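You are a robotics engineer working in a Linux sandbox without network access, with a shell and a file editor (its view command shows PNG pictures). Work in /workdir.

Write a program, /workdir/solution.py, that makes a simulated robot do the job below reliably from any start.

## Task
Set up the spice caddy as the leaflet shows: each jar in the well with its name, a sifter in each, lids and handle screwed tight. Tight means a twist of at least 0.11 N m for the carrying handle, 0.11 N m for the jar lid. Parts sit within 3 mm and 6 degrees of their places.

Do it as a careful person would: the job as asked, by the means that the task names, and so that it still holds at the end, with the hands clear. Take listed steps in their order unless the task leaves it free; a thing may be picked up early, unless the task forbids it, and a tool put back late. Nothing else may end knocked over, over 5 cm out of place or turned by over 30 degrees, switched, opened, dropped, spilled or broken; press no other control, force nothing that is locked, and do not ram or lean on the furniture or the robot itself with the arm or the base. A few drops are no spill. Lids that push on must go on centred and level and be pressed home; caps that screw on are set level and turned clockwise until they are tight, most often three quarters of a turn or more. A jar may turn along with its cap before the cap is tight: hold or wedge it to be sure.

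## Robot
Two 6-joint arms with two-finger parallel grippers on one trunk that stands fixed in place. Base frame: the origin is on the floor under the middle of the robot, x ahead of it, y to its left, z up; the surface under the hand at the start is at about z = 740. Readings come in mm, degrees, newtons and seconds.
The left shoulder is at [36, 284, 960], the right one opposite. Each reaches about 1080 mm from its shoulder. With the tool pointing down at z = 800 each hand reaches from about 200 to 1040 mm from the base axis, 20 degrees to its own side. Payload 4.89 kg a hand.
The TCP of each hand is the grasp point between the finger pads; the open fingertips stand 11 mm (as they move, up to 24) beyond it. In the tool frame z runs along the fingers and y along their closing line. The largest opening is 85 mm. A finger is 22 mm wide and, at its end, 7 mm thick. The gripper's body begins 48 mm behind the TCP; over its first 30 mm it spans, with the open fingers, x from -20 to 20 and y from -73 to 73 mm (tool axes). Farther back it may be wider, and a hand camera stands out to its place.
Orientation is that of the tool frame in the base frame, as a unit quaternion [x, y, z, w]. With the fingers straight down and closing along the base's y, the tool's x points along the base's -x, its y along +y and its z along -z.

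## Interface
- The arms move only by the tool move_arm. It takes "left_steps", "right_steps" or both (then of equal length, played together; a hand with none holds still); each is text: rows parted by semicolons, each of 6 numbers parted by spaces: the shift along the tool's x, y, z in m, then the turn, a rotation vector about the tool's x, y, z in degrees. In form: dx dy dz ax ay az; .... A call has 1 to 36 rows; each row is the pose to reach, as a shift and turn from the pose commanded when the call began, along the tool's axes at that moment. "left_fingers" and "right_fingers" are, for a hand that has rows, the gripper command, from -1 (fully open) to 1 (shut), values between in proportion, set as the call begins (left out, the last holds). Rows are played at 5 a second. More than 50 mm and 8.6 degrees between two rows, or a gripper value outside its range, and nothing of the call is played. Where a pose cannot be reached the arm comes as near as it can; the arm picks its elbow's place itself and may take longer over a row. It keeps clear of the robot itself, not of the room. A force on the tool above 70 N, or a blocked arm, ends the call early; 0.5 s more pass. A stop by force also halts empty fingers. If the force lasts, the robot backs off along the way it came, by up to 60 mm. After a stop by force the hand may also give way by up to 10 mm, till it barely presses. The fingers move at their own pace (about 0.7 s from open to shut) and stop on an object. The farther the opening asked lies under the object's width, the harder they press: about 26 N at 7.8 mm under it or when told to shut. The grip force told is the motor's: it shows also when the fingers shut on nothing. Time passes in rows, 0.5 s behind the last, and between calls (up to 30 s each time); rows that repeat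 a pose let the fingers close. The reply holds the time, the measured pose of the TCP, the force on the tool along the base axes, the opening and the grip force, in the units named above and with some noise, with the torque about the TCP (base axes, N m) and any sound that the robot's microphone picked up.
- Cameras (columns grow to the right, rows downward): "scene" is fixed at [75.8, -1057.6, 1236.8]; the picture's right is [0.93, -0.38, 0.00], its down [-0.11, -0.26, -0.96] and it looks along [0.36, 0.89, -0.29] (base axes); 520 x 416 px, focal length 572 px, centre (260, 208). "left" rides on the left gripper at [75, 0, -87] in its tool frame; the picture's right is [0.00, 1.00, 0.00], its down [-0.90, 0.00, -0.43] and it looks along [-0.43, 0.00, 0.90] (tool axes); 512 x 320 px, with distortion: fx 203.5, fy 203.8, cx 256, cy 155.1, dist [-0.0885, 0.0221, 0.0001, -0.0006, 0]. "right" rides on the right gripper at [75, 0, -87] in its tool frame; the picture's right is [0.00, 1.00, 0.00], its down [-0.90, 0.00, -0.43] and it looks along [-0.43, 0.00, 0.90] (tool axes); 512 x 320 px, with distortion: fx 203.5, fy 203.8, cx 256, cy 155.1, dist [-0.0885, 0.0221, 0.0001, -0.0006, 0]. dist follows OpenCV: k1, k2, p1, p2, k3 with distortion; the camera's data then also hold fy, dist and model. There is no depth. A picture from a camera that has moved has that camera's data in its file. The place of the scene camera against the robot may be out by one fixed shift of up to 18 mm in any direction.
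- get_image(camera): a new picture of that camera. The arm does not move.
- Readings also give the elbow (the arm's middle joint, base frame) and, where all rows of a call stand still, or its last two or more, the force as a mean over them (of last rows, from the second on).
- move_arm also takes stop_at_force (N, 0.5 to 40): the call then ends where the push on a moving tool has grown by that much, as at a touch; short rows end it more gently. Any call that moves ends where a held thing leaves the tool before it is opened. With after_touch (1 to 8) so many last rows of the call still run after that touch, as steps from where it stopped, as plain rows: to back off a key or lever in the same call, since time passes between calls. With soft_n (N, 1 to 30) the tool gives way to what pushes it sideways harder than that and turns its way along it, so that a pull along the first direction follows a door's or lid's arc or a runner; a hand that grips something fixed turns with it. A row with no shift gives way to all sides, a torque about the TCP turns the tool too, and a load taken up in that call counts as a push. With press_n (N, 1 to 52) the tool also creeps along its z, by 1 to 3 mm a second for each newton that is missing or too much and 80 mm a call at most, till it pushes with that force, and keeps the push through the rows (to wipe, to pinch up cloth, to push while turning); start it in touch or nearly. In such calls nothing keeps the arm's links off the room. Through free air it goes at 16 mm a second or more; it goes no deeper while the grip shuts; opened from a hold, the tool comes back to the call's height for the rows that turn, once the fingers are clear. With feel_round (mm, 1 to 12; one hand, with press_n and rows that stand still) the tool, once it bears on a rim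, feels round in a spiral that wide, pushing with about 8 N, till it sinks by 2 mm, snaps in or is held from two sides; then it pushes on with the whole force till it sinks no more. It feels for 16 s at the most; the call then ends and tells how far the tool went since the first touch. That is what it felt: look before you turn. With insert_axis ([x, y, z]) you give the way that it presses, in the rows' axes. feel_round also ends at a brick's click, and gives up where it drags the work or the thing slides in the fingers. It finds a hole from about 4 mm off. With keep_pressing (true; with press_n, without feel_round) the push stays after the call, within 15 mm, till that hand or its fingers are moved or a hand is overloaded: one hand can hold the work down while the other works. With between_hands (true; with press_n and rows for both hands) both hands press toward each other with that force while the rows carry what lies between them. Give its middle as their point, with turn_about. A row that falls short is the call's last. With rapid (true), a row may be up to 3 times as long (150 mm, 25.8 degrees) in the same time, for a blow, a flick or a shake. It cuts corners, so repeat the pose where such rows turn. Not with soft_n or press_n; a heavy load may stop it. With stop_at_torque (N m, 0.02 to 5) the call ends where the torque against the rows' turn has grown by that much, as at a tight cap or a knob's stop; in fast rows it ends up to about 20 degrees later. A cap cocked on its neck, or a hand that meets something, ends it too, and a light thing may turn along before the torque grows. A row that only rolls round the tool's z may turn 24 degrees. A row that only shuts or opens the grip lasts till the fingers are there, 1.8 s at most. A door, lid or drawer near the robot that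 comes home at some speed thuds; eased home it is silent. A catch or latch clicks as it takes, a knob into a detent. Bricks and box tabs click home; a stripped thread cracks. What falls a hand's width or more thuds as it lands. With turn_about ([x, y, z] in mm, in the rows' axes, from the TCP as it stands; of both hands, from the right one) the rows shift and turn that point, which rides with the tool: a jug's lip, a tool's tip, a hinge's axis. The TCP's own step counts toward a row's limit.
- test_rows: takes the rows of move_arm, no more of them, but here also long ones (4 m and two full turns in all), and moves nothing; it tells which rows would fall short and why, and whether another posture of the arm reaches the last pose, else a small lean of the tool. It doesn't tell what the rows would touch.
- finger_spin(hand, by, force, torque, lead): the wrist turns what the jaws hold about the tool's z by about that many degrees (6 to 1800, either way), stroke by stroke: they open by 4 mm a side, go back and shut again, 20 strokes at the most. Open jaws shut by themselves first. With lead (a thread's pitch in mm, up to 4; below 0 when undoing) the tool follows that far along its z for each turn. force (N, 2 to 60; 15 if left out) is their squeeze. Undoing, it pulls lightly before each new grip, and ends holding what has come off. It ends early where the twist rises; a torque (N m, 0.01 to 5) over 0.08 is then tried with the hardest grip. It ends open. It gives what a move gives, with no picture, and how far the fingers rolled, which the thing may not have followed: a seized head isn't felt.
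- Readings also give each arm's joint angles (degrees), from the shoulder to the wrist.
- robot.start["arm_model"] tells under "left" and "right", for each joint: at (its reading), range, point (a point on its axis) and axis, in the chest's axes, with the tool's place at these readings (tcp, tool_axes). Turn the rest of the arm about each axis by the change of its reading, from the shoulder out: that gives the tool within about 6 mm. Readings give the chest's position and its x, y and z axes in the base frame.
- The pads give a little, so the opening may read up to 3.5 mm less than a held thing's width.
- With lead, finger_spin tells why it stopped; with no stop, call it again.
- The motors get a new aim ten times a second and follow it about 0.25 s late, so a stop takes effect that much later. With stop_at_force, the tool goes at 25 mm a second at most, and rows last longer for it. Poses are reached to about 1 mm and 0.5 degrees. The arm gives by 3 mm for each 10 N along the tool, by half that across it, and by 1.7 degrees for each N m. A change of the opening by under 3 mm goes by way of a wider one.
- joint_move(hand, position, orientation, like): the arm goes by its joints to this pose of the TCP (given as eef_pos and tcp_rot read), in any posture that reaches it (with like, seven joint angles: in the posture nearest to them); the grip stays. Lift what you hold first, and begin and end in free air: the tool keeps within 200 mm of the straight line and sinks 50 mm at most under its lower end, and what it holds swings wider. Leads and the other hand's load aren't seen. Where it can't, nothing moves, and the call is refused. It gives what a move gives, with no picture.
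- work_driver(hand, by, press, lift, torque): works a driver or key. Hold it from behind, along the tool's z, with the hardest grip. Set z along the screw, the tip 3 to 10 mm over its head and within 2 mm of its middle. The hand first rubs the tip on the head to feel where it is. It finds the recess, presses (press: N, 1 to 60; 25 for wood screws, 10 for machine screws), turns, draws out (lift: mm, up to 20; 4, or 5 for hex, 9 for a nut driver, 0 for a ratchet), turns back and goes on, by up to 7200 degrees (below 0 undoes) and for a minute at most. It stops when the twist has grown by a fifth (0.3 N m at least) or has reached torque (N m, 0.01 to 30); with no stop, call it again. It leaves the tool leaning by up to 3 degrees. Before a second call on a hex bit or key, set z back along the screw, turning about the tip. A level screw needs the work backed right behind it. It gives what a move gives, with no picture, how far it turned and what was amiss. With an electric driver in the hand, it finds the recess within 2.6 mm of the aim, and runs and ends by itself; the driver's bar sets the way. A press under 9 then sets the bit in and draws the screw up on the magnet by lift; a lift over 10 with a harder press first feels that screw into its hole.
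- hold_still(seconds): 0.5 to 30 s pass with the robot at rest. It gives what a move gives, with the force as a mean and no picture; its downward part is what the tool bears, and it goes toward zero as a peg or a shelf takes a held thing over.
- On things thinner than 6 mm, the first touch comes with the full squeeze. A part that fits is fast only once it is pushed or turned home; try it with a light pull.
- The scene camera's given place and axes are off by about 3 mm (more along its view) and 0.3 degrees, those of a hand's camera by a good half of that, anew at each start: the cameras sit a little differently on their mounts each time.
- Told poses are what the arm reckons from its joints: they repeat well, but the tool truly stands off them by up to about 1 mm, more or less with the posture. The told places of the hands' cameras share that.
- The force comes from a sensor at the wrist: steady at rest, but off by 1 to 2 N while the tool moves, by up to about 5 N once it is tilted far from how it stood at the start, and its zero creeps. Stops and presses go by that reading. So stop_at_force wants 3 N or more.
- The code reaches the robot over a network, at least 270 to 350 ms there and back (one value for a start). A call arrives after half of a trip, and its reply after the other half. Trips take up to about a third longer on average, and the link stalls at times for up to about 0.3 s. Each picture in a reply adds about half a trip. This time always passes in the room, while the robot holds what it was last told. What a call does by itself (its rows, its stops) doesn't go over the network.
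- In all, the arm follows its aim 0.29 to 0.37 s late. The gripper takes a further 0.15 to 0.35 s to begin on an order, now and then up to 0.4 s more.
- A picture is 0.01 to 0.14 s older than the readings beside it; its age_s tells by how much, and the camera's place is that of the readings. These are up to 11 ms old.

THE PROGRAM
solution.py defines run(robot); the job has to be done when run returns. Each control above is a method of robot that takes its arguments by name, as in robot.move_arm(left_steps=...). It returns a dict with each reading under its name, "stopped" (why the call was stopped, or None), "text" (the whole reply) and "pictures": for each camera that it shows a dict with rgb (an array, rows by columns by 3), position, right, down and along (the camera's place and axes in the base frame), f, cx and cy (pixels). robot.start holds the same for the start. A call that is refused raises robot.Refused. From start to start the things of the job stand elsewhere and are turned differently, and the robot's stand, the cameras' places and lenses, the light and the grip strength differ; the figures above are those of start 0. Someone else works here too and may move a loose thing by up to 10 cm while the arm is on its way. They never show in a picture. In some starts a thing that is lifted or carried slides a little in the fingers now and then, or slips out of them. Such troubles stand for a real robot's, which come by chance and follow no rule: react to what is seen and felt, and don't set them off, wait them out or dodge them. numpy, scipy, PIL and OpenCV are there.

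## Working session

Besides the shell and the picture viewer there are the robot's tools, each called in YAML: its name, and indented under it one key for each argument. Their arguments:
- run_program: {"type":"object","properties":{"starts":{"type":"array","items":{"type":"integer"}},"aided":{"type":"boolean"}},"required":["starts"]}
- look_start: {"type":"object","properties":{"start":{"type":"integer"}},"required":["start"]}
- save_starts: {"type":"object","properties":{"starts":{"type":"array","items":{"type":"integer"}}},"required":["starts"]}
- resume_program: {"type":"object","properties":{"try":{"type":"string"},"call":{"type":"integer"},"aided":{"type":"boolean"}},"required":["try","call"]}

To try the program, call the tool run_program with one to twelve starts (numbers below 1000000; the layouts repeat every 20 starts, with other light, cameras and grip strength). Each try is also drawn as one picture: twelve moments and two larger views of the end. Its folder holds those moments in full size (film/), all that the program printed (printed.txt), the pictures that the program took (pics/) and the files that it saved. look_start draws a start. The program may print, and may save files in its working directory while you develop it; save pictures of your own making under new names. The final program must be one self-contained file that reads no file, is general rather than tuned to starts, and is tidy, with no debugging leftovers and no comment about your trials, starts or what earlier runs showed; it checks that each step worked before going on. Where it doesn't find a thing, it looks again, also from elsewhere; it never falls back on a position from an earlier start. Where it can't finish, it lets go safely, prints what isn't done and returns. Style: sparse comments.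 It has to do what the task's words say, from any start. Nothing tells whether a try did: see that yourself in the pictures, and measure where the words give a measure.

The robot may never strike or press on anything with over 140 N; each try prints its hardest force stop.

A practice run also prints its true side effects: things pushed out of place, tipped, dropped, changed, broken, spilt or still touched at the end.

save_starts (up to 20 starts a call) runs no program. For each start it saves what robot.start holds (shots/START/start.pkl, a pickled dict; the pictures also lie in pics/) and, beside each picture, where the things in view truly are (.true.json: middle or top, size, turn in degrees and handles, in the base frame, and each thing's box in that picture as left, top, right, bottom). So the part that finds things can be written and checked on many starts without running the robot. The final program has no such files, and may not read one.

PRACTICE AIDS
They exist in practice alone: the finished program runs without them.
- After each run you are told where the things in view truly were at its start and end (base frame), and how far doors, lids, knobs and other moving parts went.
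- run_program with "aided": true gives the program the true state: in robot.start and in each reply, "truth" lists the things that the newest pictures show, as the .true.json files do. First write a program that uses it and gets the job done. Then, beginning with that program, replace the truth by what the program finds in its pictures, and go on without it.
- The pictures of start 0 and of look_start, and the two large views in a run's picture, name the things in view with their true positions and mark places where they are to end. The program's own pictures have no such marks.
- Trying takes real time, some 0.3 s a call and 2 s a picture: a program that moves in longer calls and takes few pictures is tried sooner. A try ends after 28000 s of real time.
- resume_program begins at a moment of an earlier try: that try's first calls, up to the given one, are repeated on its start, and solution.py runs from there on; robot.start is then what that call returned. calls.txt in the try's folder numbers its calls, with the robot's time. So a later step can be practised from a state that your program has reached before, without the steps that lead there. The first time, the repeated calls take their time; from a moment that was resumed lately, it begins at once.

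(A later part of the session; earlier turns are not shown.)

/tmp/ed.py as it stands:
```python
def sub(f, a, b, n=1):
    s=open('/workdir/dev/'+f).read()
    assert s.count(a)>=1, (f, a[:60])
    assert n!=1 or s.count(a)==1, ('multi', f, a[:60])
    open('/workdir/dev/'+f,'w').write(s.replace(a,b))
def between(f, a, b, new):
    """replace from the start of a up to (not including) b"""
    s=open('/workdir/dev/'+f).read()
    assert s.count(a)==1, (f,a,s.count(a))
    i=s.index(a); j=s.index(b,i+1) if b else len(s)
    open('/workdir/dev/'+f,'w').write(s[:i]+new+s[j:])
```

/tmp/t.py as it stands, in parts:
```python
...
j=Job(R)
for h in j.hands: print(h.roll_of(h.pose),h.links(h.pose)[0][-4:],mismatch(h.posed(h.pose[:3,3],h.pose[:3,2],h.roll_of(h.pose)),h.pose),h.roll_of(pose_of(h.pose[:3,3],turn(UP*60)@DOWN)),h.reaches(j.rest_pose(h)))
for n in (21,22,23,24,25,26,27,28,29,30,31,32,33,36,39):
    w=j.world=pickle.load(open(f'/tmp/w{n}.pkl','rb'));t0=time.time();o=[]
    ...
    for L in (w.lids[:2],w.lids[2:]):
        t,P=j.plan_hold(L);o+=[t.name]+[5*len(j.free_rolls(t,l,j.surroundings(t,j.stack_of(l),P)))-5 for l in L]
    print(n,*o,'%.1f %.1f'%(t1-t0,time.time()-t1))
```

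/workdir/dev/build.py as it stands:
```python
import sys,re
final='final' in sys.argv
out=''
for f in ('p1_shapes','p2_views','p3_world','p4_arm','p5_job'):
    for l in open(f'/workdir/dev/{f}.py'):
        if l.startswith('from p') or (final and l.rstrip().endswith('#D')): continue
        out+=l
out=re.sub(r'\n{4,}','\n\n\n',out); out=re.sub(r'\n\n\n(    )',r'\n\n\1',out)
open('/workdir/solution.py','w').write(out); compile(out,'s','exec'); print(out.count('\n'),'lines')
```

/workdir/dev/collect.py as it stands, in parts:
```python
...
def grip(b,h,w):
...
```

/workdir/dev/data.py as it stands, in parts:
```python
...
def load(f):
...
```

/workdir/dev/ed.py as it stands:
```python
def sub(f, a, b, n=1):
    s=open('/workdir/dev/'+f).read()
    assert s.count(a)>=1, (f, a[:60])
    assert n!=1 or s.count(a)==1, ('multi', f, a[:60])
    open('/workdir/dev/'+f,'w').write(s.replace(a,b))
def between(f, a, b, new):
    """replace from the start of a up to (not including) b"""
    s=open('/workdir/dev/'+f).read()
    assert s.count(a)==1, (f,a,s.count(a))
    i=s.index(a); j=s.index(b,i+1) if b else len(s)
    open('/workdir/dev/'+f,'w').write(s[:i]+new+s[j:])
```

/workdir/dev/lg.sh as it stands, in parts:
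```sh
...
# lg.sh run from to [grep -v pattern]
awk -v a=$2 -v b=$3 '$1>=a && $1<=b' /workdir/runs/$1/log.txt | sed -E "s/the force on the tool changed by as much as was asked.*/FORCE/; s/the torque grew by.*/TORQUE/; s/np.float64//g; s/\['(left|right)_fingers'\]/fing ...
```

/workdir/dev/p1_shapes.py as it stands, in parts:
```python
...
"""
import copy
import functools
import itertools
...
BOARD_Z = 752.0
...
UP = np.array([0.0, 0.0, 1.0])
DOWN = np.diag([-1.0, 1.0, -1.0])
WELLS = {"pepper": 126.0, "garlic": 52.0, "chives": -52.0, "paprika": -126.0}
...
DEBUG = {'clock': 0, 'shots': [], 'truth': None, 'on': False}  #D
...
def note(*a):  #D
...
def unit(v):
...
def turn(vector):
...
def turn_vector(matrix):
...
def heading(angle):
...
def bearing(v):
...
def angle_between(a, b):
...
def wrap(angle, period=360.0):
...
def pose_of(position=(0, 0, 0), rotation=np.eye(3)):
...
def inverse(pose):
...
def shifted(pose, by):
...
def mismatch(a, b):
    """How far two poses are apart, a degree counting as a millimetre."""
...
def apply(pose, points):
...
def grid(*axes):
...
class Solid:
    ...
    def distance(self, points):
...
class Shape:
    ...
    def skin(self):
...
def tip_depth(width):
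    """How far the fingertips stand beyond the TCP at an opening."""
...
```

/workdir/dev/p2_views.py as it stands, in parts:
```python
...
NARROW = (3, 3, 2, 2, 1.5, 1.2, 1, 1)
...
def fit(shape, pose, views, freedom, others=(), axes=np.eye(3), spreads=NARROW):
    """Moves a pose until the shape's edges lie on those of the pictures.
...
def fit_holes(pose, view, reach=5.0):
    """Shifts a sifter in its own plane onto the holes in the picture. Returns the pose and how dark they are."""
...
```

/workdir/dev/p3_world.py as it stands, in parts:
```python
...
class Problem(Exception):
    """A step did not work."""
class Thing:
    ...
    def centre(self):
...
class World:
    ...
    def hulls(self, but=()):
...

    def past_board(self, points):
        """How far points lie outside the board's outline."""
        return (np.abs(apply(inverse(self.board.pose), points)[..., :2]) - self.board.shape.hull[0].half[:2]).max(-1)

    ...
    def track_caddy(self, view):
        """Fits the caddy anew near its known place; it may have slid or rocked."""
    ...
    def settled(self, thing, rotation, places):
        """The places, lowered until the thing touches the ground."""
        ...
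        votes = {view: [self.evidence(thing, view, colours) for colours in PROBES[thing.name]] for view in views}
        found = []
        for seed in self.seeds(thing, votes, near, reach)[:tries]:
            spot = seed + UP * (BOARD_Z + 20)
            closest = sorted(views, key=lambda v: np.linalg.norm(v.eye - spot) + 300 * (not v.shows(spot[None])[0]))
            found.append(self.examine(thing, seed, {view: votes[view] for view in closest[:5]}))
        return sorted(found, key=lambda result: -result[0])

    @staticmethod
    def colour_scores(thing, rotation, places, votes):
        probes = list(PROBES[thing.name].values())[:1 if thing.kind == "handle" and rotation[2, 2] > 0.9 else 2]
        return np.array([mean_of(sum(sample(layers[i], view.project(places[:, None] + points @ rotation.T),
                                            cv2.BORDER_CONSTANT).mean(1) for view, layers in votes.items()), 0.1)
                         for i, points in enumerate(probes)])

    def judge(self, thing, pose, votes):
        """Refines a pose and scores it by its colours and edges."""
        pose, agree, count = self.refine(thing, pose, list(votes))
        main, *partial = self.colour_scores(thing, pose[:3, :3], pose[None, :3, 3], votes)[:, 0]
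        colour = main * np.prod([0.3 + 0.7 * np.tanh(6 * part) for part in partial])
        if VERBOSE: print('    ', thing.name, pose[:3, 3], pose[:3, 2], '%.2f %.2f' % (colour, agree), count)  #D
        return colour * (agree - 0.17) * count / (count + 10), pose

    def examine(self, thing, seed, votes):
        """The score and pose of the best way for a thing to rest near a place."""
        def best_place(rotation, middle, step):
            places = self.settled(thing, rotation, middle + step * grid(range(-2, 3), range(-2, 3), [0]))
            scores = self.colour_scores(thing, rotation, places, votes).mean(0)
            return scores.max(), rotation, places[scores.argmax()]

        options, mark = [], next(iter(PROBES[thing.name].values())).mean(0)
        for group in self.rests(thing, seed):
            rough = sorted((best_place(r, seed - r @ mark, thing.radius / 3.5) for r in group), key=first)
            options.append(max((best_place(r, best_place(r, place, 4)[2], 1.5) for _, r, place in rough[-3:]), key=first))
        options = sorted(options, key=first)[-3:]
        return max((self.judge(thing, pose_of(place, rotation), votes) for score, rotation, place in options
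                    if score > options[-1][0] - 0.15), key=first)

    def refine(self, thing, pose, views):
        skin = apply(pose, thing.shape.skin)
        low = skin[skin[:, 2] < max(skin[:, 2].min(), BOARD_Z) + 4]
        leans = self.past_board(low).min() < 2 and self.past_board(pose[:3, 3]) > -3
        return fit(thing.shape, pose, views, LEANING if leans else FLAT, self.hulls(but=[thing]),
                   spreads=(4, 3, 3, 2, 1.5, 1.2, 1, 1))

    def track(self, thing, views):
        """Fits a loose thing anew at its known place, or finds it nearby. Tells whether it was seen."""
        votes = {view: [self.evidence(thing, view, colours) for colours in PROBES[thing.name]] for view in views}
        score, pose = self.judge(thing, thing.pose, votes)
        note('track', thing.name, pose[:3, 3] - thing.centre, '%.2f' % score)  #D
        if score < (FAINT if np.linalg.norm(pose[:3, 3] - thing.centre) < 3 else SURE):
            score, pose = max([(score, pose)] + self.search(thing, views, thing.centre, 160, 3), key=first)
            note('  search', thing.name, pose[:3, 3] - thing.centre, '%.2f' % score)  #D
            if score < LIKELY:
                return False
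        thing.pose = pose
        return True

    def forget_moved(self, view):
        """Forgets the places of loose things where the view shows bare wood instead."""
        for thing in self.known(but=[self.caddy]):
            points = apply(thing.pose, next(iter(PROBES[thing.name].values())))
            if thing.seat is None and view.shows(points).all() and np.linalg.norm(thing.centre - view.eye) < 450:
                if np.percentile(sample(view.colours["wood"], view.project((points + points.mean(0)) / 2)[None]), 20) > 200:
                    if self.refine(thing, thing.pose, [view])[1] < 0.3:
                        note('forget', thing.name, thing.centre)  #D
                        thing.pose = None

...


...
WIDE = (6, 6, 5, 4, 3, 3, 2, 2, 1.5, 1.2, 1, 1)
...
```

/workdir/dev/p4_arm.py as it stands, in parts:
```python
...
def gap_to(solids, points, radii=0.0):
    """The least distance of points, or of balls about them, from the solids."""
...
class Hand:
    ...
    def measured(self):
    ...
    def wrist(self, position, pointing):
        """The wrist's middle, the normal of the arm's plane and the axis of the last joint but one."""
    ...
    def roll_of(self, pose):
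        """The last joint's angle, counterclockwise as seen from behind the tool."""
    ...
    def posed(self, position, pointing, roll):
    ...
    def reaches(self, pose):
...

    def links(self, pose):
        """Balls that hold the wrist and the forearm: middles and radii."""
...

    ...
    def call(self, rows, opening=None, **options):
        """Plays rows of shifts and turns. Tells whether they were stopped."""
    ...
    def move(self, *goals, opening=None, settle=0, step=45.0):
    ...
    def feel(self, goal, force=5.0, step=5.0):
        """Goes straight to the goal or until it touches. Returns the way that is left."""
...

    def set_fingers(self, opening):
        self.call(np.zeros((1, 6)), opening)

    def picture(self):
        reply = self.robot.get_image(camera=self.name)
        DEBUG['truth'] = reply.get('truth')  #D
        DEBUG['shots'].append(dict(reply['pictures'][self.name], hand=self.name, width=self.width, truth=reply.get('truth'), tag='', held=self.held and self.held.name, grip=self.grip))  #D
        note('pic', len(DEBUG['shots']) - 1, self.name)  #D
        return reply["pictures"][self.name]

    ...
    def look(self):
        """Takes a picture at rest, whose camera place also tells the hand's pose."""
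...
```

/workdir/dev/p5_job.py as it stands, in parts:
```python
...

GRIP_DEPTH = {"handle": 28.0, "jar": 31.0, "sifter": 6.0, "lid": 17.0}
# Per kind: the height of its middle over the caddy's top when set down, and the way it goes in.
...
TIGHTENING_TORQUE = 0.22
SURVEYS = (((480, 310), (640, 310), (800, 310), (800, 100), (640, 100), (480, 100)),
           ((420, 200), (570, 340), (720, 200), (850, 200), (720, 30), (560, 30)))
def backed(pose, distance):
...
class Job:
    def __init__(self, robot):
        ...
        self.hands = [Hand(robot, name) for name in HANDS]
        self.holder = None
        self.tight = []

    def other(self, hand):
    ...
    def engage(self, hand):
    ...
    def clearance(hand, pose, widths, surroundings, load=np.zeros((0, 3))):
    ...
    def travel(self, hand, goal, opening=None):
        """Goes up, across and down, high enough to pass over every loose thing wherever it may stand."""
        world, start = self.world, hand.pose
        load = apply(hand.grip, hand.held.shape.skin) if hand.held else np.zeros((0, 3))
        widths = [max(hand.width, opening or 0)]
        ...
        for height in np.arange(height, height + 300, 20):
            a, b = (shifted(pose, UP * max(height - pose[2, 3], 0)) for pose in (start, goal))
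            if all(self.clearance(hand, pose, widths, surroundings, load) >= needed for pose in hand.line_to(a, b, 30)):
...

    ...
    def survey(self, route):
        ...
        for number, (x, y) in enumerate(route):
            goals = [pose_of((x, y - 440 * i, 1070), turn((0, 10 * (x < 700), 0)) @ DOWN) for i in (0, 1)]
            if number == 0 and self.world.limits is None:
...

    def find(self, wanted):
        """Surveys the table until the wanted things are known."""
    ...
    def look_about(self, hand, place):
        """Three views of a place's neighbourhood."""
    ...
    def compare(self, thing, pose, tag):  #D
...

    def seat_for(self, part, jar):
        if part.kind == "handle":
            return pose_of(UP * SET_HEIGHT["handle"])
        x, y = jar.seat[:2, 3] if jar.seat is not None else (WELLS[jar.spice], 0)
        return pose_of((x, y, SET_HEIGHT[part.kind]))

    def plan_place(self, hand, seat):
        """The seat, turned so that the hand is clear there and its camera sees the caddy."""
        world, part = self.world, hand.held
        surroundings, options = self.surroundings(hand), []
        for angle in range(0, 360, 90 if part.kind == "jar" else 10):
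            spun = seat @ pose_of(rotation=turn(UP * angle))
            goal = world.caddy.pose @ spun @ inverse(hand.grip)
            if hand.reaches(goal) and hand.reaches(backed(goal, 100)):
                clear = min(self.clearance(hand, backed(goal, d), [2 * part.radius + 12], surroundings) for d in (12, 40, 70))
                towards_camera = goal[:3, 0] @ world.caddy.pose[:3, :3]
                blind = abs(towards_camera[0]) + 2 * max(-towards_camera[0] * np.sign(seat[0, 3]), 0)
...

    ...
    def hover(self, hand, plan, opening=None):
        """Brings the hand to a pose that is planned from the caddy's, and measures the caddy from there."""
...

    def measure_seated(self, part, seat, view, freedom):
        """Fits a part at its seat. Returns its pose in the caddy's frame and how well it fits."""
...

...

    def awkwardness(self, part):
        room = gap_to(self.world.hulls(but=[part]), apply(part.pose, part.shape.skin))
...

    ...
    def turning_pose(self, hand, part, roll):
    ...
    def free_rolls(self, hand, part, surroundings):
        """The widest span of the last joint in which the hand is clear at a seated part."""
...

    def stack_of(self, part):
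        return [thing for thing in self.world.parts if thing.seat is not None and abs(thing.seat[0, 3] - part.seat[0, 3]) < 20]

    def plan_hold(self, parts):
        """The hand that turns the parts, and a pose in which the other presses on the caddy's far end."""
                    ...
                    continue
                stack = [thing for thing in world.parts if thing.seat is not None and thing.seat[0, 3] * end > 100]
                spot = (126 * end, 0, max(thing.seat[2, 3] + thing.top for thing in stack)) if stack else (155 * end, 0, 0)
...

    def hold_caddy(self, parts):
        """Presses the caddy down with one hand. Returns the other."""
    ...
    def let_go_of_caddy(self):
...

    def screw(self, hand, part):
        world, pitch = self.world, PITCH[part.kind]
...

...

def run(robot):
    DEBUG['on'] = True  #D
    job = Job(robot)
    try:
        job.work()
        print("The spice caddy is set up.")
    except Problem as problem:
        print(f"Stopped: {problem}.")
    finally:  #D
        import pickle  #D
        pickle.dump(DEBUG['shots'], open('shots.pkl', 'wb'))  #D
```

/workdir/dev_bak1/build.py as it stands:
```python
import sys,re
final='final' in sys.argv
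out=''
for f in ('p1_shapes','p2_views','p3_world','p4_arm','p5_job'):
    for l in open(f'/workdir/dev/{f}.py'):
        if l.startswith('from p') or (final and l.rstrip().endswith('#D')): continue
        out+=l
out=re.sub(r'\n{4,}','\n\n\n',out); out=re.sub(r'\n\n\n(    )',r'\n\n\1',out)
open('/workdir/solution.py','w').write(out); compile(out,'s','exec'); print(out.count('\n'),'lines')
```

```bash
cd /workdir/dev; cat > /tmp/e2.py <<'E'
import sys; sys.path.insert(0,'/workdir/dev')
from ed import *
sub('p4_arm.py','''    def links(self, pose):''','''    def eased(self, pose):
        """The pose, leaning outward as far as it takes to bring it within reach."""
        position, pointing = pose[:3, 3], pose[:3, 2]
        normal = self.wrist(position, pointing)[1]
        leaning = (self.posed(position, turn(-normal * lean) @ pointing, self.roll_of(pose)) for lean in range(0, 40, 3))
        return next(filter(self.reaches, leaning), pose)

    def links(self, pose):''')
sub('p4_arm.py','''    def set_fingers(self, opening):
        self.call(np.zeros((1, 6)), opening)
''','''    def set_fingers(self, opening):
        self.call(np.zeros((1, 6)), opening)

    def close_on(self, part, opening):
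        self.set_fingers(0)
        if not -4.5 < self.width - 2 * part.radius < 2.5:
            self.set_fingers(opening)
            raise Problem(f"the {part.name} was not gripped squarely")
''')
f='p5_job.py'
between(f,'GRIP_DEPTH = {','SURVEYS = ','''GRIP_DEPTH = {"handle": 28.0, "jar": 29.0, "sifter": 6.0, "lid": 17.0}
# Per kind: the height of its middle over the caddy's top when set down, the way it goes in,
# and by how much it may seem to stop short of that.
SET_HEIGHT = {"handle": 78.5, "jar": 25.0, "sifter": 76.0, "lid": 78.0}
WAY_IN = {"handle": 8.5, "jar": 25.0, "sifter": 6.0, "lid": 17.0}
SLACK = {"handle": 4.5, "jar": 8.0, "sifter": 3.0, "lid": 3.0}
PITCH = {"handle": 1.0, "lid": 3.0}
THREAD_TURN = {"handle": 1080.0, "lid": 465.0}
TIGHTENING_TORQUE = 0.22
''')
sub(f,'''        self.holder = None
        self.tight = []
''','''        self.holder = None
        self.in_work = None
''')
sub(f,'a, b = (shifted(pose, UP * max(height - pose[2, 3], 0)) for pose in (start, goal))','a, b = (hand.eased(shifted(pose, UP * max(height - pose[2, 3], 0))) for pose in (start, goal))')
sub(f,'''        world, start = self.world, hand.pose
''','''        world, start, goal = self.world, hand.pose, hand.eased(goal)
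''')
sub(f,'''goals = [pose_of((x, y - 440 * i, 1070), turn((0, 10 * (x < 700), 0)) @ DOWN) for i in (0, 1)]''','''goals = [hand.eased(pose_of((x, y - 440 * i, 1070), turn((0, 10 * (x < 700), 0)) @ DOWN))
                     for i, hand in enumerate(self.hands)]''')
between(f,'''    @staticmethod
    def grips(part):''','    def seat_for(','''    @staticmethod
    def grips(part, pose):
        """Poses of the tool from which a part that lies so may be taken, each with a cost."""
        tip, tilt = tip_depth(2 * part.radius), angle_between(pose[:3, 2], UP)
        top = pose_of(UP * (part.top - GRIP_DEPTH[part.kind] + tip), DOWN)
        around = range(0, 360, 90 if part.kind == "jar" else 15)
        if tilt < 8:
            return [(pose @ pose_of(rotation=turn(UP * angle)) @ top, 0) for angle in around]
        level = bearing(np.cross(UP, pose[:3, 2]) @ pose[:3, :3])
        level -= wrap(level, 90) * (part.kind == "jar")
        spot = UP * {"jar": -5, "handle": 60, "lid": 0, "sifter": 3}[part.kind]
        room = apply(pose, spot)[2] - apply(pose, part.shape.skin)[:, 2].min() - 1.5
        found = []
        for hinge, flip in itertools.product(around[:len(around) // 2] if tilt > 172 else [level], (-90, 90)):
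            spin = turn(UP * (hinge + flip))
            if tilt < 60:
                found += [(pose @ pose_of(rotation=turn(UP * off) @ spin) @ top, abs(off) / 5)
                          for off in (0, -20, 20, -45, 45) if off == 0 or part.kind != "jar"]
            leans = (15, 0) if tilt < 60 else (45, 35, 55, 0, -30) if tilt < 120 else (45, 35, 55)
            for lean, depth in itertools.product(leans, {min(room, 15), min(room, 9)}):
                # The pads' lowest corner comes that deep under the spot.
                rotation = pose[:3, :3] @ turn(heading(hinge) * (lean - tilt)) @ spin @ DOWN
                corner = rotation @ (np.clip(-20 * rotation[2, 0], -11, 11), 0, tip)
                found.append((pose_of(apply(pose, spot) - UP * depth - corner, rotation),
                              25 + abs(lean - 45) / 5 - depth / 2 + 80 * (tilt - lean > 60)))
        return found

    def grip_options(self, hand, part, pose):
        """The grips for which there is room: cost, tool pose and opening."""
        width, surroundings, options = 2 * part.radius, self.surroundings(hand, but=[part]), []
        for goal, cost in self.grips(part, pose):
            if not (hand.reaches(goal) and hand.reaches(backed(goal, 45))):
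                continue
            cost += abs(hand.roll_of(goal)) / 25 + max(-hand.side * (pose[1, 3] - self.world.caddy.centre[1]), 0) / 8
            for spare in (26, 12):
                clear = self.clearance(hand, goal, (width, width + spare), surroundings)
                if clear > 1:
                    clear = min(clear, *(self.clearance(hand, backed(goal, d), [width + spare], surroundings) for d in (40, 80)))
                if clear > 1:
                    options.append((cost - 2 * min(clear, 18) - spare, goal, width + spare))
                if clear > 11:
                    break
        return options

    def plan_pick(self, part):
        """The best hand, tool pose and opening for a part; after failures, others."""
        options = sorted(((*option, hand) for hand in self.hands for option in self.grip_options(hand, part, part.pose)), key=first)
        if not options:
            raise Problem(f"the {part.name} cannot be reached")
        cost, goal, opening, hand = options[2 * max(part.failures - 1, 0) % len(options)]
        note('plan_pick', part.name, hand.name, '%.0f' % cost, opening, 'tilt %.0f' % part.tilt)  #D
        return hand, goal, opening

    def pick(self, part):
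        world = self.world
        for _ in range(5):
            hand, planned, opening = self.plan_pick(part)
            self.engage(hand)
            self.travel(hand, backed(planned, 50 + GRIP_DEPTH[part.kind]), opening)
            view = hand.look()
            if not world.track(part, [view]):
                if not world.track(part, self.look_about(hand, part.centre)):
                    raise Problem(f"the {part.name} is not where it was")
                continue
            self.compare(part, part.pose, 'pick')  #D
            goal = min(map(first, self.grips(part, part.pose)), key=lambda pose: mismatch(pose, planned))
            if mismatch(goal, planned) < 12:
                break
        else:
            raise Problem(f"the {part.name} does not stay in one place")
        hand.move(backed(goal, 16 + GRIP_DEPTH[part.kind]))
        if hand.feel(goal, 6.0) > 2.5:
            raise Problem(f"the fingers met something on the way to the {part.name}")
        hand.close_on(part, opening)
        hand.held, hand.grip, part.pose = part, self.squared(part, inverse(hand.pose) @ part.pose), None
        hand.move(shifted(hand.pose, UP * 5), hand.eased(shifted(backed(hand.pose, 15), UP * 30)), step=20)
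        return hand

    @staticmethod
    def squared(part, grip):
        """The pose in which the closing fingers leave a part: in their middle and square to them."""
        axis = unit(grip[:3, 2] * (1, 0, 1))
        return pose_of(grip[:3, 3] * (1, 0, 1), np.stack([np.cross((0, 1, 0), axis), (0, 1, 0), axis], 1))

    def measure_grip(self, hand, view):
        """Fits the held part's pose between the fingers, where it may have slid. Tells whether that worked."""
        part, bare, expected = hand.held, copy.copy(view), view.tool @ hand.grip
        bare.blockers = view.blockers[:-len(part.shape.hull)]
        if part.kind == "sifter":
            results = [(*fit_holes(shifted(expected, -slide * UP), bare), slide) for slide in (0, 2, 4)]
            pose, agree, _ = min(results, key=lambda r: np.linalg.norm((r[0] - expected)[:2, 3]) + 0.4 * r[2])
        else:
            swing = 3 if part.top > 20 else 0.3
            results = [fit(part.shape, expected, [bare], freedom, axes=view.tool[:3, :3], spreads=spreads) for freedom, spreads
                       in (((2, 0.2, 0.5, 0.2, swing, 0.2), NARROW), ((2, 0.2, 8, 0.2, 8, 0.2), WIDE))]
            pose, agree, _ = results[int(results[1][1] > results[0][1] + 0.03)]
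        d = inverse(view.tool) @ pose  #D
        note('grip', part.name, d[:3, 3] - hand.grip[:3, 3], turn_vector(d[:3, :3] @ hand.grip[:3, :3].T), ['%.2f' % r[1] for r in results], results[0][2])  #D
        self.compare(part, pose, 'held')  #D
        if agree > 0.25:
            hand.grip = inverse(view.tool) @ pose
        return agree > 0.25

    # ------------------------------------------------------------ putting down

    def release(self, hand, spare=12):
        part, hand.held = hand.held, None
        part.pose = hand.pose @ hand.grip
        hand.set_fingers(2 * part.radius + spare)

    def free_place(self, hand, tilt):
        """A pose with that tilt in which the held part can be put on the table, and taken up again."""
        world, part, surroundings = self.world, hand.held, self.surroundings(hand)
        spots = grid(np.arange(420, 860, 20), np.arange(world.limits[0, 1] + 150, world.limits[1, 1] - 200, 20), [BOARD_Z + 15])
        room = np.min([solid.distance(spots) for solid in surroundings[1]], 0)
        cost = np.linalg.norm((spots - hand.pose[:3, 3])[:, :2], axis=1) - 5 * np.minimum(room, 95)
        usable = (room > 55) & (np.abs(world.past_board(spots) - 10) > 55)
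        swing = np.degrees(np.arctan2(hand.grip[0, 2], -hand.grip[2, 2]))
        rotation = DOWN @ turn((0, swing - np.copysign(tilt, swing), 0)) @ hand.grip[:3, :3]
        options = []
        for spot in spots[usable][np.argsort(cost[usable])][:240:3]:
            for spin in (turn(UP * angle) for angle in range(0, 360, 20)):
                place = pose_of(world.settled(part, spin @ rotation, spot[None])[0], spin @ rotation)
                goal = place @ inverse(hand.grip)
                if goal[2, 2] < -0.4 and hand.reaches(goal) and hand.reaches(shifted(backed(goal, 70), UP * 100)):
                    clear = self.clearance(hand, goal, [2 * part.radius + 24], surroundings, apply(hand.grip, part.shape.skin))
                    again = [0] if clear < 8 or not tilt else map(first, self.grip_options(hand, part, place))
                    if clear >= 8 and min(again, default=np.inf) < 15:
                        options.append((mismatch(goal, hand.pose) / 20 - min(clear, 25), place))
            if len(options) > 8:
                break
        return min(options, key=first)[1] if options else None

    def put_aside(self, hand):
        """Stands the held part upright on a free spot; if the grip does not allow that, lays it on its side."""
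        part = hand.held
        hand.move(hand.pose, settle=1)
        self.measure_grip(hand, self.look(hand))
        places = (self.free_place(hand, tilt) for tilt in (0, 80 if part.kind == "sifter" else 90))
        place = next((place for place in places if place is not None), None)
        if place is None:
            raise Problem(f"there is no free spot for the {part.name}")
        self.travel(hand, shifted(place @ inverse(hand.grip), UP * 30))
        self.measure_grip(hand, self.look(hand))
        goal = place @ inverse(hand.grip)
        hand.move(shifted(goal, UP * 12))
        left = hand.feel(shifted(goal, UP * -5), 4.0, 2.5)
        note('put_aside', part.name, place[:3, 3], place[:3, 2], 'left %.1f' % left)  #D
        self.release(hand, 24)
        part.pose = place
        hand.move(backed(hand.pose, 70), step=25)

''')
sub(f,'self.squared(part, inverse','self.squared(inverse')
sub(f,'def squared(part, grip)','def squared(grip)')
sub(f,'''        x, y = jar.seat[:2, 3] if jar.seat is not None else (WELLS[jar.spice], 0)
        return pose_of((x, y, SET_HEIGHT[part.kind]))''','''        return pose_of((WELLS[jar.spice], 0, SET_HEIGHT[part.kind]))''')
sub(f,'''    def seat_for(self, part, jar):''','''    @staticmethod
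    def seat_for(part, jar):''')
sub(f,'''                clear = min(self.clearance(hand, backed(goal, d), [2 * part.radius + 12], surroundings) for d in (12, 40, 70))''','''                clear = min(self.clearance(hand, backed(goal, d), [2 * part.radius + 12], surroundings)
                            for d in (12 * (part.kind == "jar"), 20, 40, 70))''')
sub(f,'''        surroundings, options = self.surroundings(hand), []
        for angle in range(0, 360, 90 if part.kind == "jar" else 10):''','''        surroundings, options = self.surroundings(hand, world.stack_at(seat[0, 3])), []
        for angle in range(0, 360, 90 if part.kind == "jar" else 10):''')
sub(f,'hand.reaches(goal) and hand.reaches(backed(goal, 100))','hand.reaches(goal) and hand.reaches(backed(goal, 60))')
between(f,'    def measure_seated(','    def awkwardness(','''    def sits(self, part, seat, view):
        """Whether the view shows a part at its seat."""
        caddy = self.world.caddy
        expected = caddy.pose @ seat
        if part.kind == "sifter":
            pose, agree = fit_holes(expected, view)
        else:
            others = self.world.hulls(but=self.world.stack_at(seat[0, 3]))
            pose, agree, _ = fit(part.shape, expected, [view], (1, 1, 1.5, 0.3, 0.3, 1), others, caddy.pose[:3, :3])
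        d = inverse(caddy.pose) @ pose  #D
        note('seated', part.name, d[:3, 3] - seat[:3, 3], turn_vector(d[:3, :3] @ seat[:3, :3].T), '%.2f' % agree)  #D
        self.compare(part, pose, 'seated')  #D
        return agree > 0.3 and np.linalg.norm((pose - expected)[:3, 3]) < 4

    def aim_at_sifter(self, seat, view):
        """Shifts a lid's seat to the sifter as it is seen, since a jar has play in its well."""
        world = self.world
        sifter = next(part for part in world.stack_at(seat[0, 3]) if part.kind == "sifter")
        pose, darkness = fit_holes(sifter.pose, view)
        note('aim', pose[:3, 3] - sifter.centre, '%.2f' % darkness)  #D
        self.compare(sifter, pose, 'aim')  #D
        if darkness < 0.17:
            sifter.seat = sifter.pose = None
            raise Problem("a jar has lost its sifter")
        return shifted(seat, (pose[:3, 3] - sifter.centre) @ world.caddy.pose[:3, :3])

    def lower_into(self, hand, seat, spread):
        """Lowers the held part at its seat, and around it where it lands on a rim. Tells whether it went in."""
        kind, caddy = hand.held.kind, self.world.caddy
        goal, above = caddy.pose @ seat @ inverse(hand.grip), caddy.axis * (WAY_IN[kind] + 6)
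        way = [shifted(goal, above + 14 * caddy.axis)]
        for offset in [0 * UP] + [spread * heading(angle) for angle in (0, 180, 60, 240, 120, 300)]:
            aim = goal @ pose_of(offset)
            hand.move(*way, shifted(aim, above), settle=1, step=25)
            short = hand.feel(shifted(aim, -6 * caddy.axis), 4.0, 3.0) - 6
            note('insert', hand.held.name, offset, 'short %.1f' % short)  #D
            if -6 < short < SLACK[kind]:
                return True
            way = [shifted(aim, above)]
            if short <= -6:
                break
        hand.move(shifted(way[0], 20 * caddy.axis), step=20)
        return False

    def insert(self, hand, jar):
        world, part = self.world, hand.held
        lookout = UP * (WAY_IN[part.kind] + {"handle": 25, "jar": 25, "sifter": 45, "lid": 78}[part.kind])

        def above_seat():
            return world.caddy.pose @ shifted(self.plan_place(hand, self.seat_for(part, jar)), lookout) @ inverse(hand.grip)

        for spread in (1.4, 2.8):
            view = self.hover(hand, above_seat)
            if not self.measure_grip(hand, view) or angle_between(hand.grip[:3, 2], -UP) > 7:
                raise Problem(f"the {part.name} does not sit well in the fingers")
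            seat = self.plan_place(hand, self.seat_for(part, jar))
            if part.kind == "lid":
                seat = self.aim_at_sifter(seat, view)
            if self.lower_into(hand, seat, spread):
                break
        else:
            raise Problem(f"the {part.name} does not go in")
        self.release(hand)
        part.seat = seat
        hand.move(hand.eased(shifted(hand.pose, world.caddy.axis * (GRIP_DEPTH[part.kind] + 50))), settle=2, step=30)
        view = hand.look()
        world.track_caddy(view)
        if not self.sits(part, seat, view):
            part.seat = None
            raise Problem(f"the {part.name} does not sit in its place")

    def fit_in(self, choices, jar=None):
        """Takes one of the parts to its place, standing it up first if it lies."""
        for _ in range(5):
            loose = [part for part in choices if part.seat is None]
            if all(part.pose is None for part in loose):
                self.find(loose)
            if self.in_work not in loose or self.in_work.pose is None:
                self.in_work = min((part for part in loose if part.pose is not None), key=self.awkwardness)
            hand = self.pick(self.in_work)
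            if angle_between(hand.grip[:3, 2], -UP) < 5:
                return self.insert(hand, jar)
            self.put_aside(hand)
        raise Problem(f"the {self.in_work.name} does not stay upright")

''')
between(f,'    def stack_of(','    def plan_hold(','')
sub(f,'''stack = [thing for thing in world.parts if thing.seat is not None and thing.seat[0, 3] * end > 100]''','''stack = world.stack_at(126 * end)''')
sub('p3_world.py','''    def past_board(''','''    def stack_at(self, x):
        """The parts that sit at a place along the caddy."""
        return [part for part in self.parts if part.seat is not None and abs(part.seat[0, 3] - x) < 20]

    def past_board(''')
between(f,'    def screw(self','def run(robot)','''    def stroke(self, hand, part, span, angle, **options):
        """Grips a seated part, turns it by up to that angle and lets go. Tells whether the twist stopped it."""
        opening = 2 * part.radius + 10
        angle = float(np.clip(angle, span[0] - span[-1], span[-1] - span[0]))
        roll = hand.roll_of(hand.pose)
        back = roll - np.clip(roll, span[0] + max(angle, 0), span[-1] + min(angle, 0))
        if abs(back) > 1:
            hand.roll(back)
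        hand.close_on(part, opening)
        angle, stopped = hand.roll(angle, pitch=PITCH[part.kind], **options)
        part.turned += angle
        note('  turned %.0f' % part.turned, stopped)  #D
        hand.set_fingers(opening)
        return stopped

    def screw(self, hand, part):
        """Turns fast along most of the thread, then slowly until the twist is reached twice at one angle."""
        world, full = self.world, THREAD_TURN[part.kind]
        rise = GRIP_DEPTH[part.kind] + 45

        def free_span():
            span = self.free_rolls(hand, part, self.surroundings(hand, world.stack_at(part.seat[0, 3]), self.other(hand).pose))
            if len(span) < 6:
                raise Problem(f"there is no room to turn the {part.name}")
            return span

        span = free_span()
        across = [roll for roll in span if abs(self.turning_pose(hand, part, roll)[:3, 0] @ world.caddy.pose[:3, 1]) > 0.95]
        entry = min(across, key=abs) if across else np.mean(span)
        self.hover(hand, lambda: backed(self.turning_pose(hand, part, entry), rise), 2 * part.radius + 10)
        span = free_span()
        note('screw', part.name, hand.name, span[0], span[-1])  #D
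        goal = self.turning_pose(hand, part, entry)
        hand.move(backed(goal, GRIP_DEPTH[part.kind] + 5))
        if hand.feel(goal, 6.0) > 2.5:
            raise Problem(f"the fingers met something beside the {part.name}")
        stopped, stops = False, [-np.inf]
        while not stopped and part.turned < full - 35:
            stopped = self.stroke(hand, part, span, full - 30 - part.turned, step=16, stop_at_torque=0.13)
        while part.turned < full + 200 and (len(stops) < 2 or stops[-1] - stops[-2] > 15):
            if self.stroke(hand, part, span, 50 if len(stops) < 2 else 24, step=1.5, stop_at_torque=TIGHTENING_TORQUE):
                stops.append(part.turned)
        part.tight = full - 150 < part.turned < full + 200
        while not part.tight and part.turned > -60:
            self.stroke(hand, part, span, -70 - part.turned, step=16)
        part.seat[2, 3] = SET_HEIGHT[part.kind] - part.tight * PITCH[part.kind] * full / 360
        if abs(entry - hand.roll_of(hand.pose)) > 1:
            hand.roll(hand.roll_of(hand.pose) - entry)
        hand.move(hand.eased(backed(hand.pose, rise)), settle=2, step=30)
        view = hand.look()
        world.track_caddy(view)
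        self.compare(world.caddy, world.caddy.pose, 'screwed')  #D
        self.sits(part, part.seat, view)  #D
        if not part.tight:
            part.seat, part.turned = None, 0.0
            raise Problem(f"the {part.name} did not run down its thread")

    def tighten(self, parts):
        turner = self.hold_caddy(parts)
        for part in parts:
            self.screw(turner, part)
        self.let_go_of_caddy()

    # ------------------------------------------------------------ the steps

    def recover(self):
        """Brings the hands clear and empty after a step went wrong."""
        for hand in self.hands:
            if hand is not self.holder and hand.pose[2, 3] < 1000:
                hand.pose = hand.measured()
                hand.move(hand.eased(backed(hand.pose, 50)), step=20)
        self.let_go_of_caddy()
        for hand in self.hands:
            if hand.held:
                self.put_aside(hand)

    def open_steps(self):
        """What is still to do, in the leaflet's order: words, method and its arguments."""
        world = self.world

        def on(jar, kind):
            return [part for part in world.stack_at(WELLS[jar.spice]) if part.kind == kind]

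        if world.handle.seat is None:
            yield "set the handle on its stud", self.fit_in, [world.handle]
        if not world.handle.tight:
            yield "tighten the handle", self.tighten, [world.handle]
        inner_first = sorted(world.jars, key=lambda jar: abs(WELLS[jar.spice]))
        for jar in inner_first:
            if jar.seat is None:
                yield f"put the {jar.name} in its well", self.fit_in, [jar], jar
        for jar in inner_first:
            if not on(jar, "sifter"):
                yield f"put a sifter in the {jar.name}", self.fit_in, world.sifters, jar
        for pair in (world.jars[1::-1], world.jars[2:]):
            for jar in pair:
                if not on(jar, "lid"):
                    yield f"set a lid on the {jar.name}", self.fit_in, world.lids, jar
            for jar in pair:
                if not any(lid.tight for lid in on(jar, "lid")):
                    loose = [lid for each in pair for lid in on(each, "lid") if not lid.tight]
                    yield f"tighten the lid of the {jar.name}", self.tighten, loose

    def work(self):
        setbacks, upset = collections.Counter(), False
        while step := next(self.open_steps(), None):
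            words, method, *arguments = step
            note('STEP', words)  #D
            try:
                if upset:
                    self.recover()
                method(*arguments)
                upset, self.in_work = False, None
            except (Problem, self.robot.Refused) as problem:
                print(f"Setback: {problem}.")
                note('SETBACK', problem)  #D
                upset, part, self.in_work = True, self.in_work, None
                if part and part.seat is None:
                    part.pose, part.failures = None, part.failures + 1
                setbacks[words] += 1
                if setbacks[words] >= 5 or DEBUG['clock'] > 1300: return  #D
                if setbacks[words] >= 10:
                    return

    def withdraw(self):
        for action in (self.recover, *(functools.partial(self.park, hand) for hand in self.hands)):
            try:
                action()
            except (Problem, self.robot.Refused) as problem:
                print(f"Setback: {problem}.")


''')
between(f,'def run(robot)',None,'''def run(robot):
    DEBUG['on'] = True  #D
    import atexit, pickle  #D
    job = Job(robot)
    try: job.work()  #D
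    finally: pickle.dump(DEBUG['shots'], open('shots.pkl', 'wb')); job.work = lambda: 0  #D
    job.work()
    job.withdraw()
    left = [step[0] for step in job.open_steps()]
    print(f"Not done: {'; '.join(left)}." if left else "The spice caddy is set up.")
''')
sub('p1_shapes.py','import copy\n','import collections\nimport copy\n')
E
python3 /tmp/e2.py && python3 build.py && (python3 ev1.py 21 22 23 24 25 26 27 28 > /tmp/o1 & python3 ev1.py 29 30 31 32 33 36 39 > /tmp/o2; wait; cat /tmp/o1 /tmp/o2 | grep -v "^[0-9]" | cut -c1-170); sed -i 's/j.stack_of(l)/w.stack_at(l.seat[0,3])/; s/o.append(h.name\[0\]+.%d.%(op-2\*p.radius))/o.append(h.name[0]+"%d"%(op-2*p.radius)+aside(h,g,p))/' /tmp/t.py; python3 - <<'E'
s=open('/tmp/t.py').read()
s=s.replace("for n in (21","""def aside(h,g,p):
    G=j.squared(inverse(g)@p.pose);sw=angle_between(G[:3,2],-UP)
    if sw<5: return ''
    keep=h.pose;h.pose=g;h.held,h.grip,p.pose=p,G,None;t=time.time()
    r='X'
    for tilt in (0,90):
        P=j.free_place(h,tilt)
        if P is not None: r='%d%s'%(tilt,P[:2,3].round().astype(int));break
    h.held=None;h.pose=keep
    return '(%s sw%d->%s %.0fs)'%(p.kind,sw,r,time.time()-t)
for n in (21""",1)
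open('/tmp/t.py','w').write(s)
E
python3 /tmp/t.py | tail -n +9
```

```text
1686 lines
    min good 0.26 bad [('lid', 0.06)]
    min good 0.20 bad [('lid', 0.05)]
    min good 0.28 bad [('chives jar', 0.06), ('lid', 0.05)]
    min good 0.23 bad []
    min good 0.19 bad []
    min good 0.19 bad []
   MISSING paprika jar [922.0, -220.0, 762.0]
    min good 0.21 bad []
    chives jar [764.0, -231.0, 802.0] 0 [ 2.12 -0.21 -0.01] tilt 0 dyaw -6.0
    min good 0.16 bad [('lid', 0.06)]
    min good 0.18 bad []
    min good 0.17 bad [('paprika jar', 0.05), ('lid', 0.05)]
    sifter insert [551.0, 325.0, 759.0] 0 [3.26 0.03 1.22] tilt 18 dyaw 0.0
    min good 0.12 bad []
    min good 0.16 bad []
    min good 0.29 bad [('paprika jar', 0.12), ('paprika jar', 0.12)]
    min good 0.20 bad []
    min good 0.19 bad []
21 r26 r26(jar sw45->0[460  52] 0s) l26 r26 l26 l26 l26 l26 l26 r26 r26 r26 r26 right 330 75 left 80 330 2.6 3.2
22 r26 l26 l26 r26 l26 l26 l26 l26 l26 r26 r26 r26 r26 left 330 70 right 80 330 3.3 3.4
23 r26 r26 l26 r26 l26 l26 l26 l26 l26 r26 r26 r26 r26 left 330 80 right 80 330 4.1 2.6
24 r26 l26 l26 r26 r26 l26 l26 l26 l26 r26 r26 r26 r26 right 330 80 left 80 330 2.4 3.3
25 r26(handle sw42->0[ 740 -388] 0s) r26 l26 l26(jar sw45->0[ 420 -228] 0s) r26 l26 l26 r26 l26 r26 r26 r26 r26 right 330 80 left 80 330 3.1 3.6
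26 the sifter cannot be reached [564.63 343.20 754.15] [0.01 0.57 0.82]
26 r26 l26 r26 r26 r26 r26 l26 l26 r26 r26 r26 r26 right 330 75 right 75 330 2.6 2.8
27 r26 l26 l26(jar sw90->90[740 372] 3s) l26 l26 r26 l26 r26 r26 r26 r26 r26 right 330 80 left 80 330 5.7 2.9
28 l26(handle sw42->0[ 440 -148] 0s) l26 r26(jar sw45->0[480 252] 0s) r26 r26 l26 l26 r26 r26 r26 r26 r26 r26 right 330 80 left 80 330 3.8 2.7
29 r26 l26 l26(jar sw120->90[680 272] 3s) r26 l26 l26 l26 r26 l26 l26 l26 r26 r26 left 330 80 right 80 330 6.1 2.4
30 r26(handle sw52->0[ 420 -128] 0s) l26 r26 l26(jar sw89->90[480  -8] 4s) l26(jar sw44->0[420  92] 0s) l26 l26 l26 l26 r26 r26 r26 r26 right 330 80 left 80 330 7.5 2.9
31 r26(handle sw116->90[ 840 -368] 3s) l26 l26 r26 l26(jar sw44->0[ 480 -188] 0s) l26 l26 l26 l26 r26 r26 r26 r26 right 330 80 left 80 330 5.1 2.2
32 the sifter cannot be reached [763.62 494.94 754.90] [-0.02  0.61  0.79]
32 r26 l26 l26 r26(jar sw89->90[ 780 -136] 2s) l26 l26(sifter sw16->X 4s) l26 l26 r26 r26 r26 r26 right 330 80 left 80 330 9.0 2.3
33 r26 l26 l26 l26 r26 l26 r26 l26 r26 r26 r26 r26 r26 left 330 80 right 80 330 2.3 2.9
36 the sifter cannot be reached [500.10 343.51 754.25] [-0.00  0.63  0.78]
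36 r26 r26 l26 r26 l26 l26 l26 l26 r26 r26 r26 r26 right 330 80 right 80 330 2.5 2.7
39 r26 l26(jar sw120->90[700 272] 3s) l26 r26 r26 l26 l26 l26 l26 l26 r26 r26 r26 left 330 80 right 80 330 5.9 2.3
```

```bash
cd /workdir/dev; cat > /tmp/t2.py <<'E'
import sys; sys.path.insert(0,'/workdir/dev')
from dbg import *
from p5_job import *
class R: start=pickle.load(open('/workdir/shots/0/start.pkl','rb'))
j=Job(R)
for n in (26,32,36):
    w=j.world=pickle.load(open(f'/tmp/w{n}.pkl','rb'))
    for p in w.sifters:
      if p.tilt>20:
        print(n,p.centre,p.tilt,w.past_board(p.centre),w.limits[1])
        h=j.hands[0];S=j.surroundings(h,[p])
        for g,c in j.grips(p,p.pose)[:9]:
            sk=np.vstack([h.skin(g,35),h.skin(g,47)])
            print('  ',g[:3,2],h.reaches(g),[round(gap_to(s,sk),1) for s in S],[round(gap_to(s,*h.links(g))) for s in S])
E
python3 /tmp/t2.py | sed 's/np.float64//g' | head -42
```

```text
26 [564.63 343.20 754.15] 34.99939439028191 7.250826867719468 [1078.00  582.00]
   [-0.01 -0.57 -0.82] True [(6.8), 60.0, 60.0] [60, 60, -64]
   [-0.01 -0.57 -0.82] True [(4.2), 60.0, 60.0] [60, 60, -64]
   [-0.01 -0.57 -0.82] True [(4.2), 60.0, 60.0] [60, 60, -64]
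   [-0.01 -0.57 -0.82] True [(-0.5), 60.0, 60.0] [60, 60, -64]
   [-0.01 -0.57 -0.82] True [(-0.5), 60.0, 60.0] [60, 60, -64]
   [-0.00 -0.26 -0.97] True [(-1.6), 60.0, 60.0] [60, 60, 2]
   [-0.00 -0.26 -0.97] True [(-5.9), 60.0, 60.0] [60, 60, 2]
   [ 0.00  0.00 -1.00] True [(-2.4), 60.0, 60.0] [60, 60, 50]
   [ 0.00  0.00 -1.00] True [(-2.4), (57.5), 60.0] [60, 60, 50]
32 [620.11 497.36 754.73] 31.334962899995542 10.340478402093254 [1082.00  734.00]
   [ 0.01 -0.52 -0.85] True [(8.6), (48.6), 60.0] [60, 60, -25]
   [ 0.01 -0.52 -0.85] True [(5.8), (43.9), 60.0] [60, 60, -25]
   [ 0.01 -0.52 -0.85] True [(5.8), (56.4), 60.0] [60, 60, -25]
   [ 0.01 -0.52 -0.85] True [(1.8), (42.7), 60.0] [60, 60, -25]
   [ 0.01 -0.52 -0.85] True [(1.8), 60.0, 60.0] [60, 60, -25]
   [ 0.01 -0.26 -0.97] True [(0.5), (43.7), 60.0] [60, 60, 33]
   [ 0.01 -0.26 -0.97] True [(-4.2), (44.6), 60.0] [60, 60, 33]
   [-0.00  0.00 -1.00] True [(0.3), (43.8), 60.0] [60, 60, 60]
   [-0.00  0.00 -1.00] True [(0.3), (40.9), 60.0] [60, 60, 60]
32 [763.62 494.94 754.90] 37.58350966949653 7.887807444170164 [1082.00  734.00]
   [ 0.02 -0.61 -0.79] True [(7.8), (44.9), 60.0] [60, 60, -60]
   [ 0.02 -0.61 -0.79] True [(4.3), (39.4), 60.0] [60, 60, -60]
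   [ 0.02 -0.61 -0.79] True [(4.3), (40.5), 60.0] [60, 60, -60]
   [ 0.02 -0.61 -0.79] True [(-0.9), (31.0), 60.0] [60, 60, -60]
   [ 0.02 -0.61 -0.79] True [(-0.9), (32.5), 60.0] [60, 60, -60]
   [ 0.01 -0.26 -0.97] True [(-1.0), (20.4), 60.0] [60, 60, 21]
   [ 0.01 -0.26 -0.97] True [(-5.5), (14.5), 60.0] [60, 60, 21]
   [-0.00  0.00 -1.00] True [(-2.0), (-0.3), 60.0] [60, 60, 60]
   [-0.00  0.00 -1.00] True [(-2.1), (-6.3), 60.0] [60, 60, 60]
36 [500.10 343.51 754.25] 38.70864508757095 6.566874637615797 [1034.00  582.00]
   [ 0.00 -0.63 -0.78] True [(7.2), 60.0, 60.0] [60, 60, -66]
   [ 0.00 -0.63 -0.78] True [(3.3), 60.0, 60.0] [60, 60, -66]
   [ 0.00 -0.63 -0.78] True [(3.3), 60.0, 60.0] [60, 60, -66]
   [ 0.00 -0.63 -0.78] True [(-2.0), 60.0, 60.0] [60, 60, -66]
   [ 0.00 -0.63 -0.78] True [(-2.0), 60.0, 60.0] [60, 60, -66]
   [ 0.00 -0.26 -0.97] True [(-1.6), 60.0, 60.0] [60, 60, 6]
   [ 0.00 -0.26 -0.97] True [(-5.8), 60.0, 60.0] [60, 60, 6]
   [-0.00  0.00 -1.00] True [(-2.3), 60.0, 60.0] [60, 60, 52]
   [-0.00  0.00 -1.00] True [(-2.3), 60.0, 60.0] [60, 60, 52]
```

```bash
cd /workdir/dev; cat > /tmp/e3.py <<'E'
import sys; sys.path.insert(0,'/workdir/dev')
from ed import *
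f='p5_job.py'
sub(f,'''            for lean, depth in itertools.product(leans, {min(room, 15), min(room, 9)}):''','''            for lean, depth in itertools.product(leans, {min(room, depth) for depth in depths}):''')
sub(f,'''        room = apply(pose, spot)[2]''','''        depths = (15, 9) if part.top > 20 else (11,) if 60 <= tilt < 120 else (7, 3, 1.5)
        room = apply(pose, spot)[2]''')
sub(f,'''clear = self.clearance(hand, goal, [2 * part.radius + 24], surroundings, apply(hand.grip, part.shape.skin))''','''clear = self.clearance(hand, shifted(goal, UP * 8), [2 * part.radius + 24], surroundings, load)''')
sub(f,'''        options = []
        for spot in spots[usable]''','''        load, options = apply(hand.grip, part.shape.skin), []
        for spot in spots[usable]''')
sub(f,'hand.move(shifted(goal, UP * 12))','hand.move(shifted(goal, UP * 16))')
E
python3 /tmp/e3.py; sed -i 's/^for n in (21.*/for n in [int(a) for a in sys.argv[1:]]:/' /tmp/t.py; python3 /tmp/t.py 26 32 36 | tail -n +9; python3 build.py
```

```text
26 r26 l26 r26 r26 r26 r26 l26 l26 l26(sifter sw34->0[600 272] 0s) r26 r26 r26 r26 right 330 75 right 75 330 3.2 3.2
32 r26 l26 l26 r26(jar sw89->90[ 780 -136] 2s) l26 l26(sifter sw16->0[480 504] 0s) l26 l26 l26(sifter sw37->0[760 424] 0s) r26 r26 r26 r26 right 330 80 left 80 330 4.7 3.2
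36 r26 r26 l26 r26 l26 l26 l26 l26 l26(sifter sw38->0[420 352] 0s) r26 r26 r26 r26 right 330 80 right 80 330 3.4 3.3
1687 lines
```

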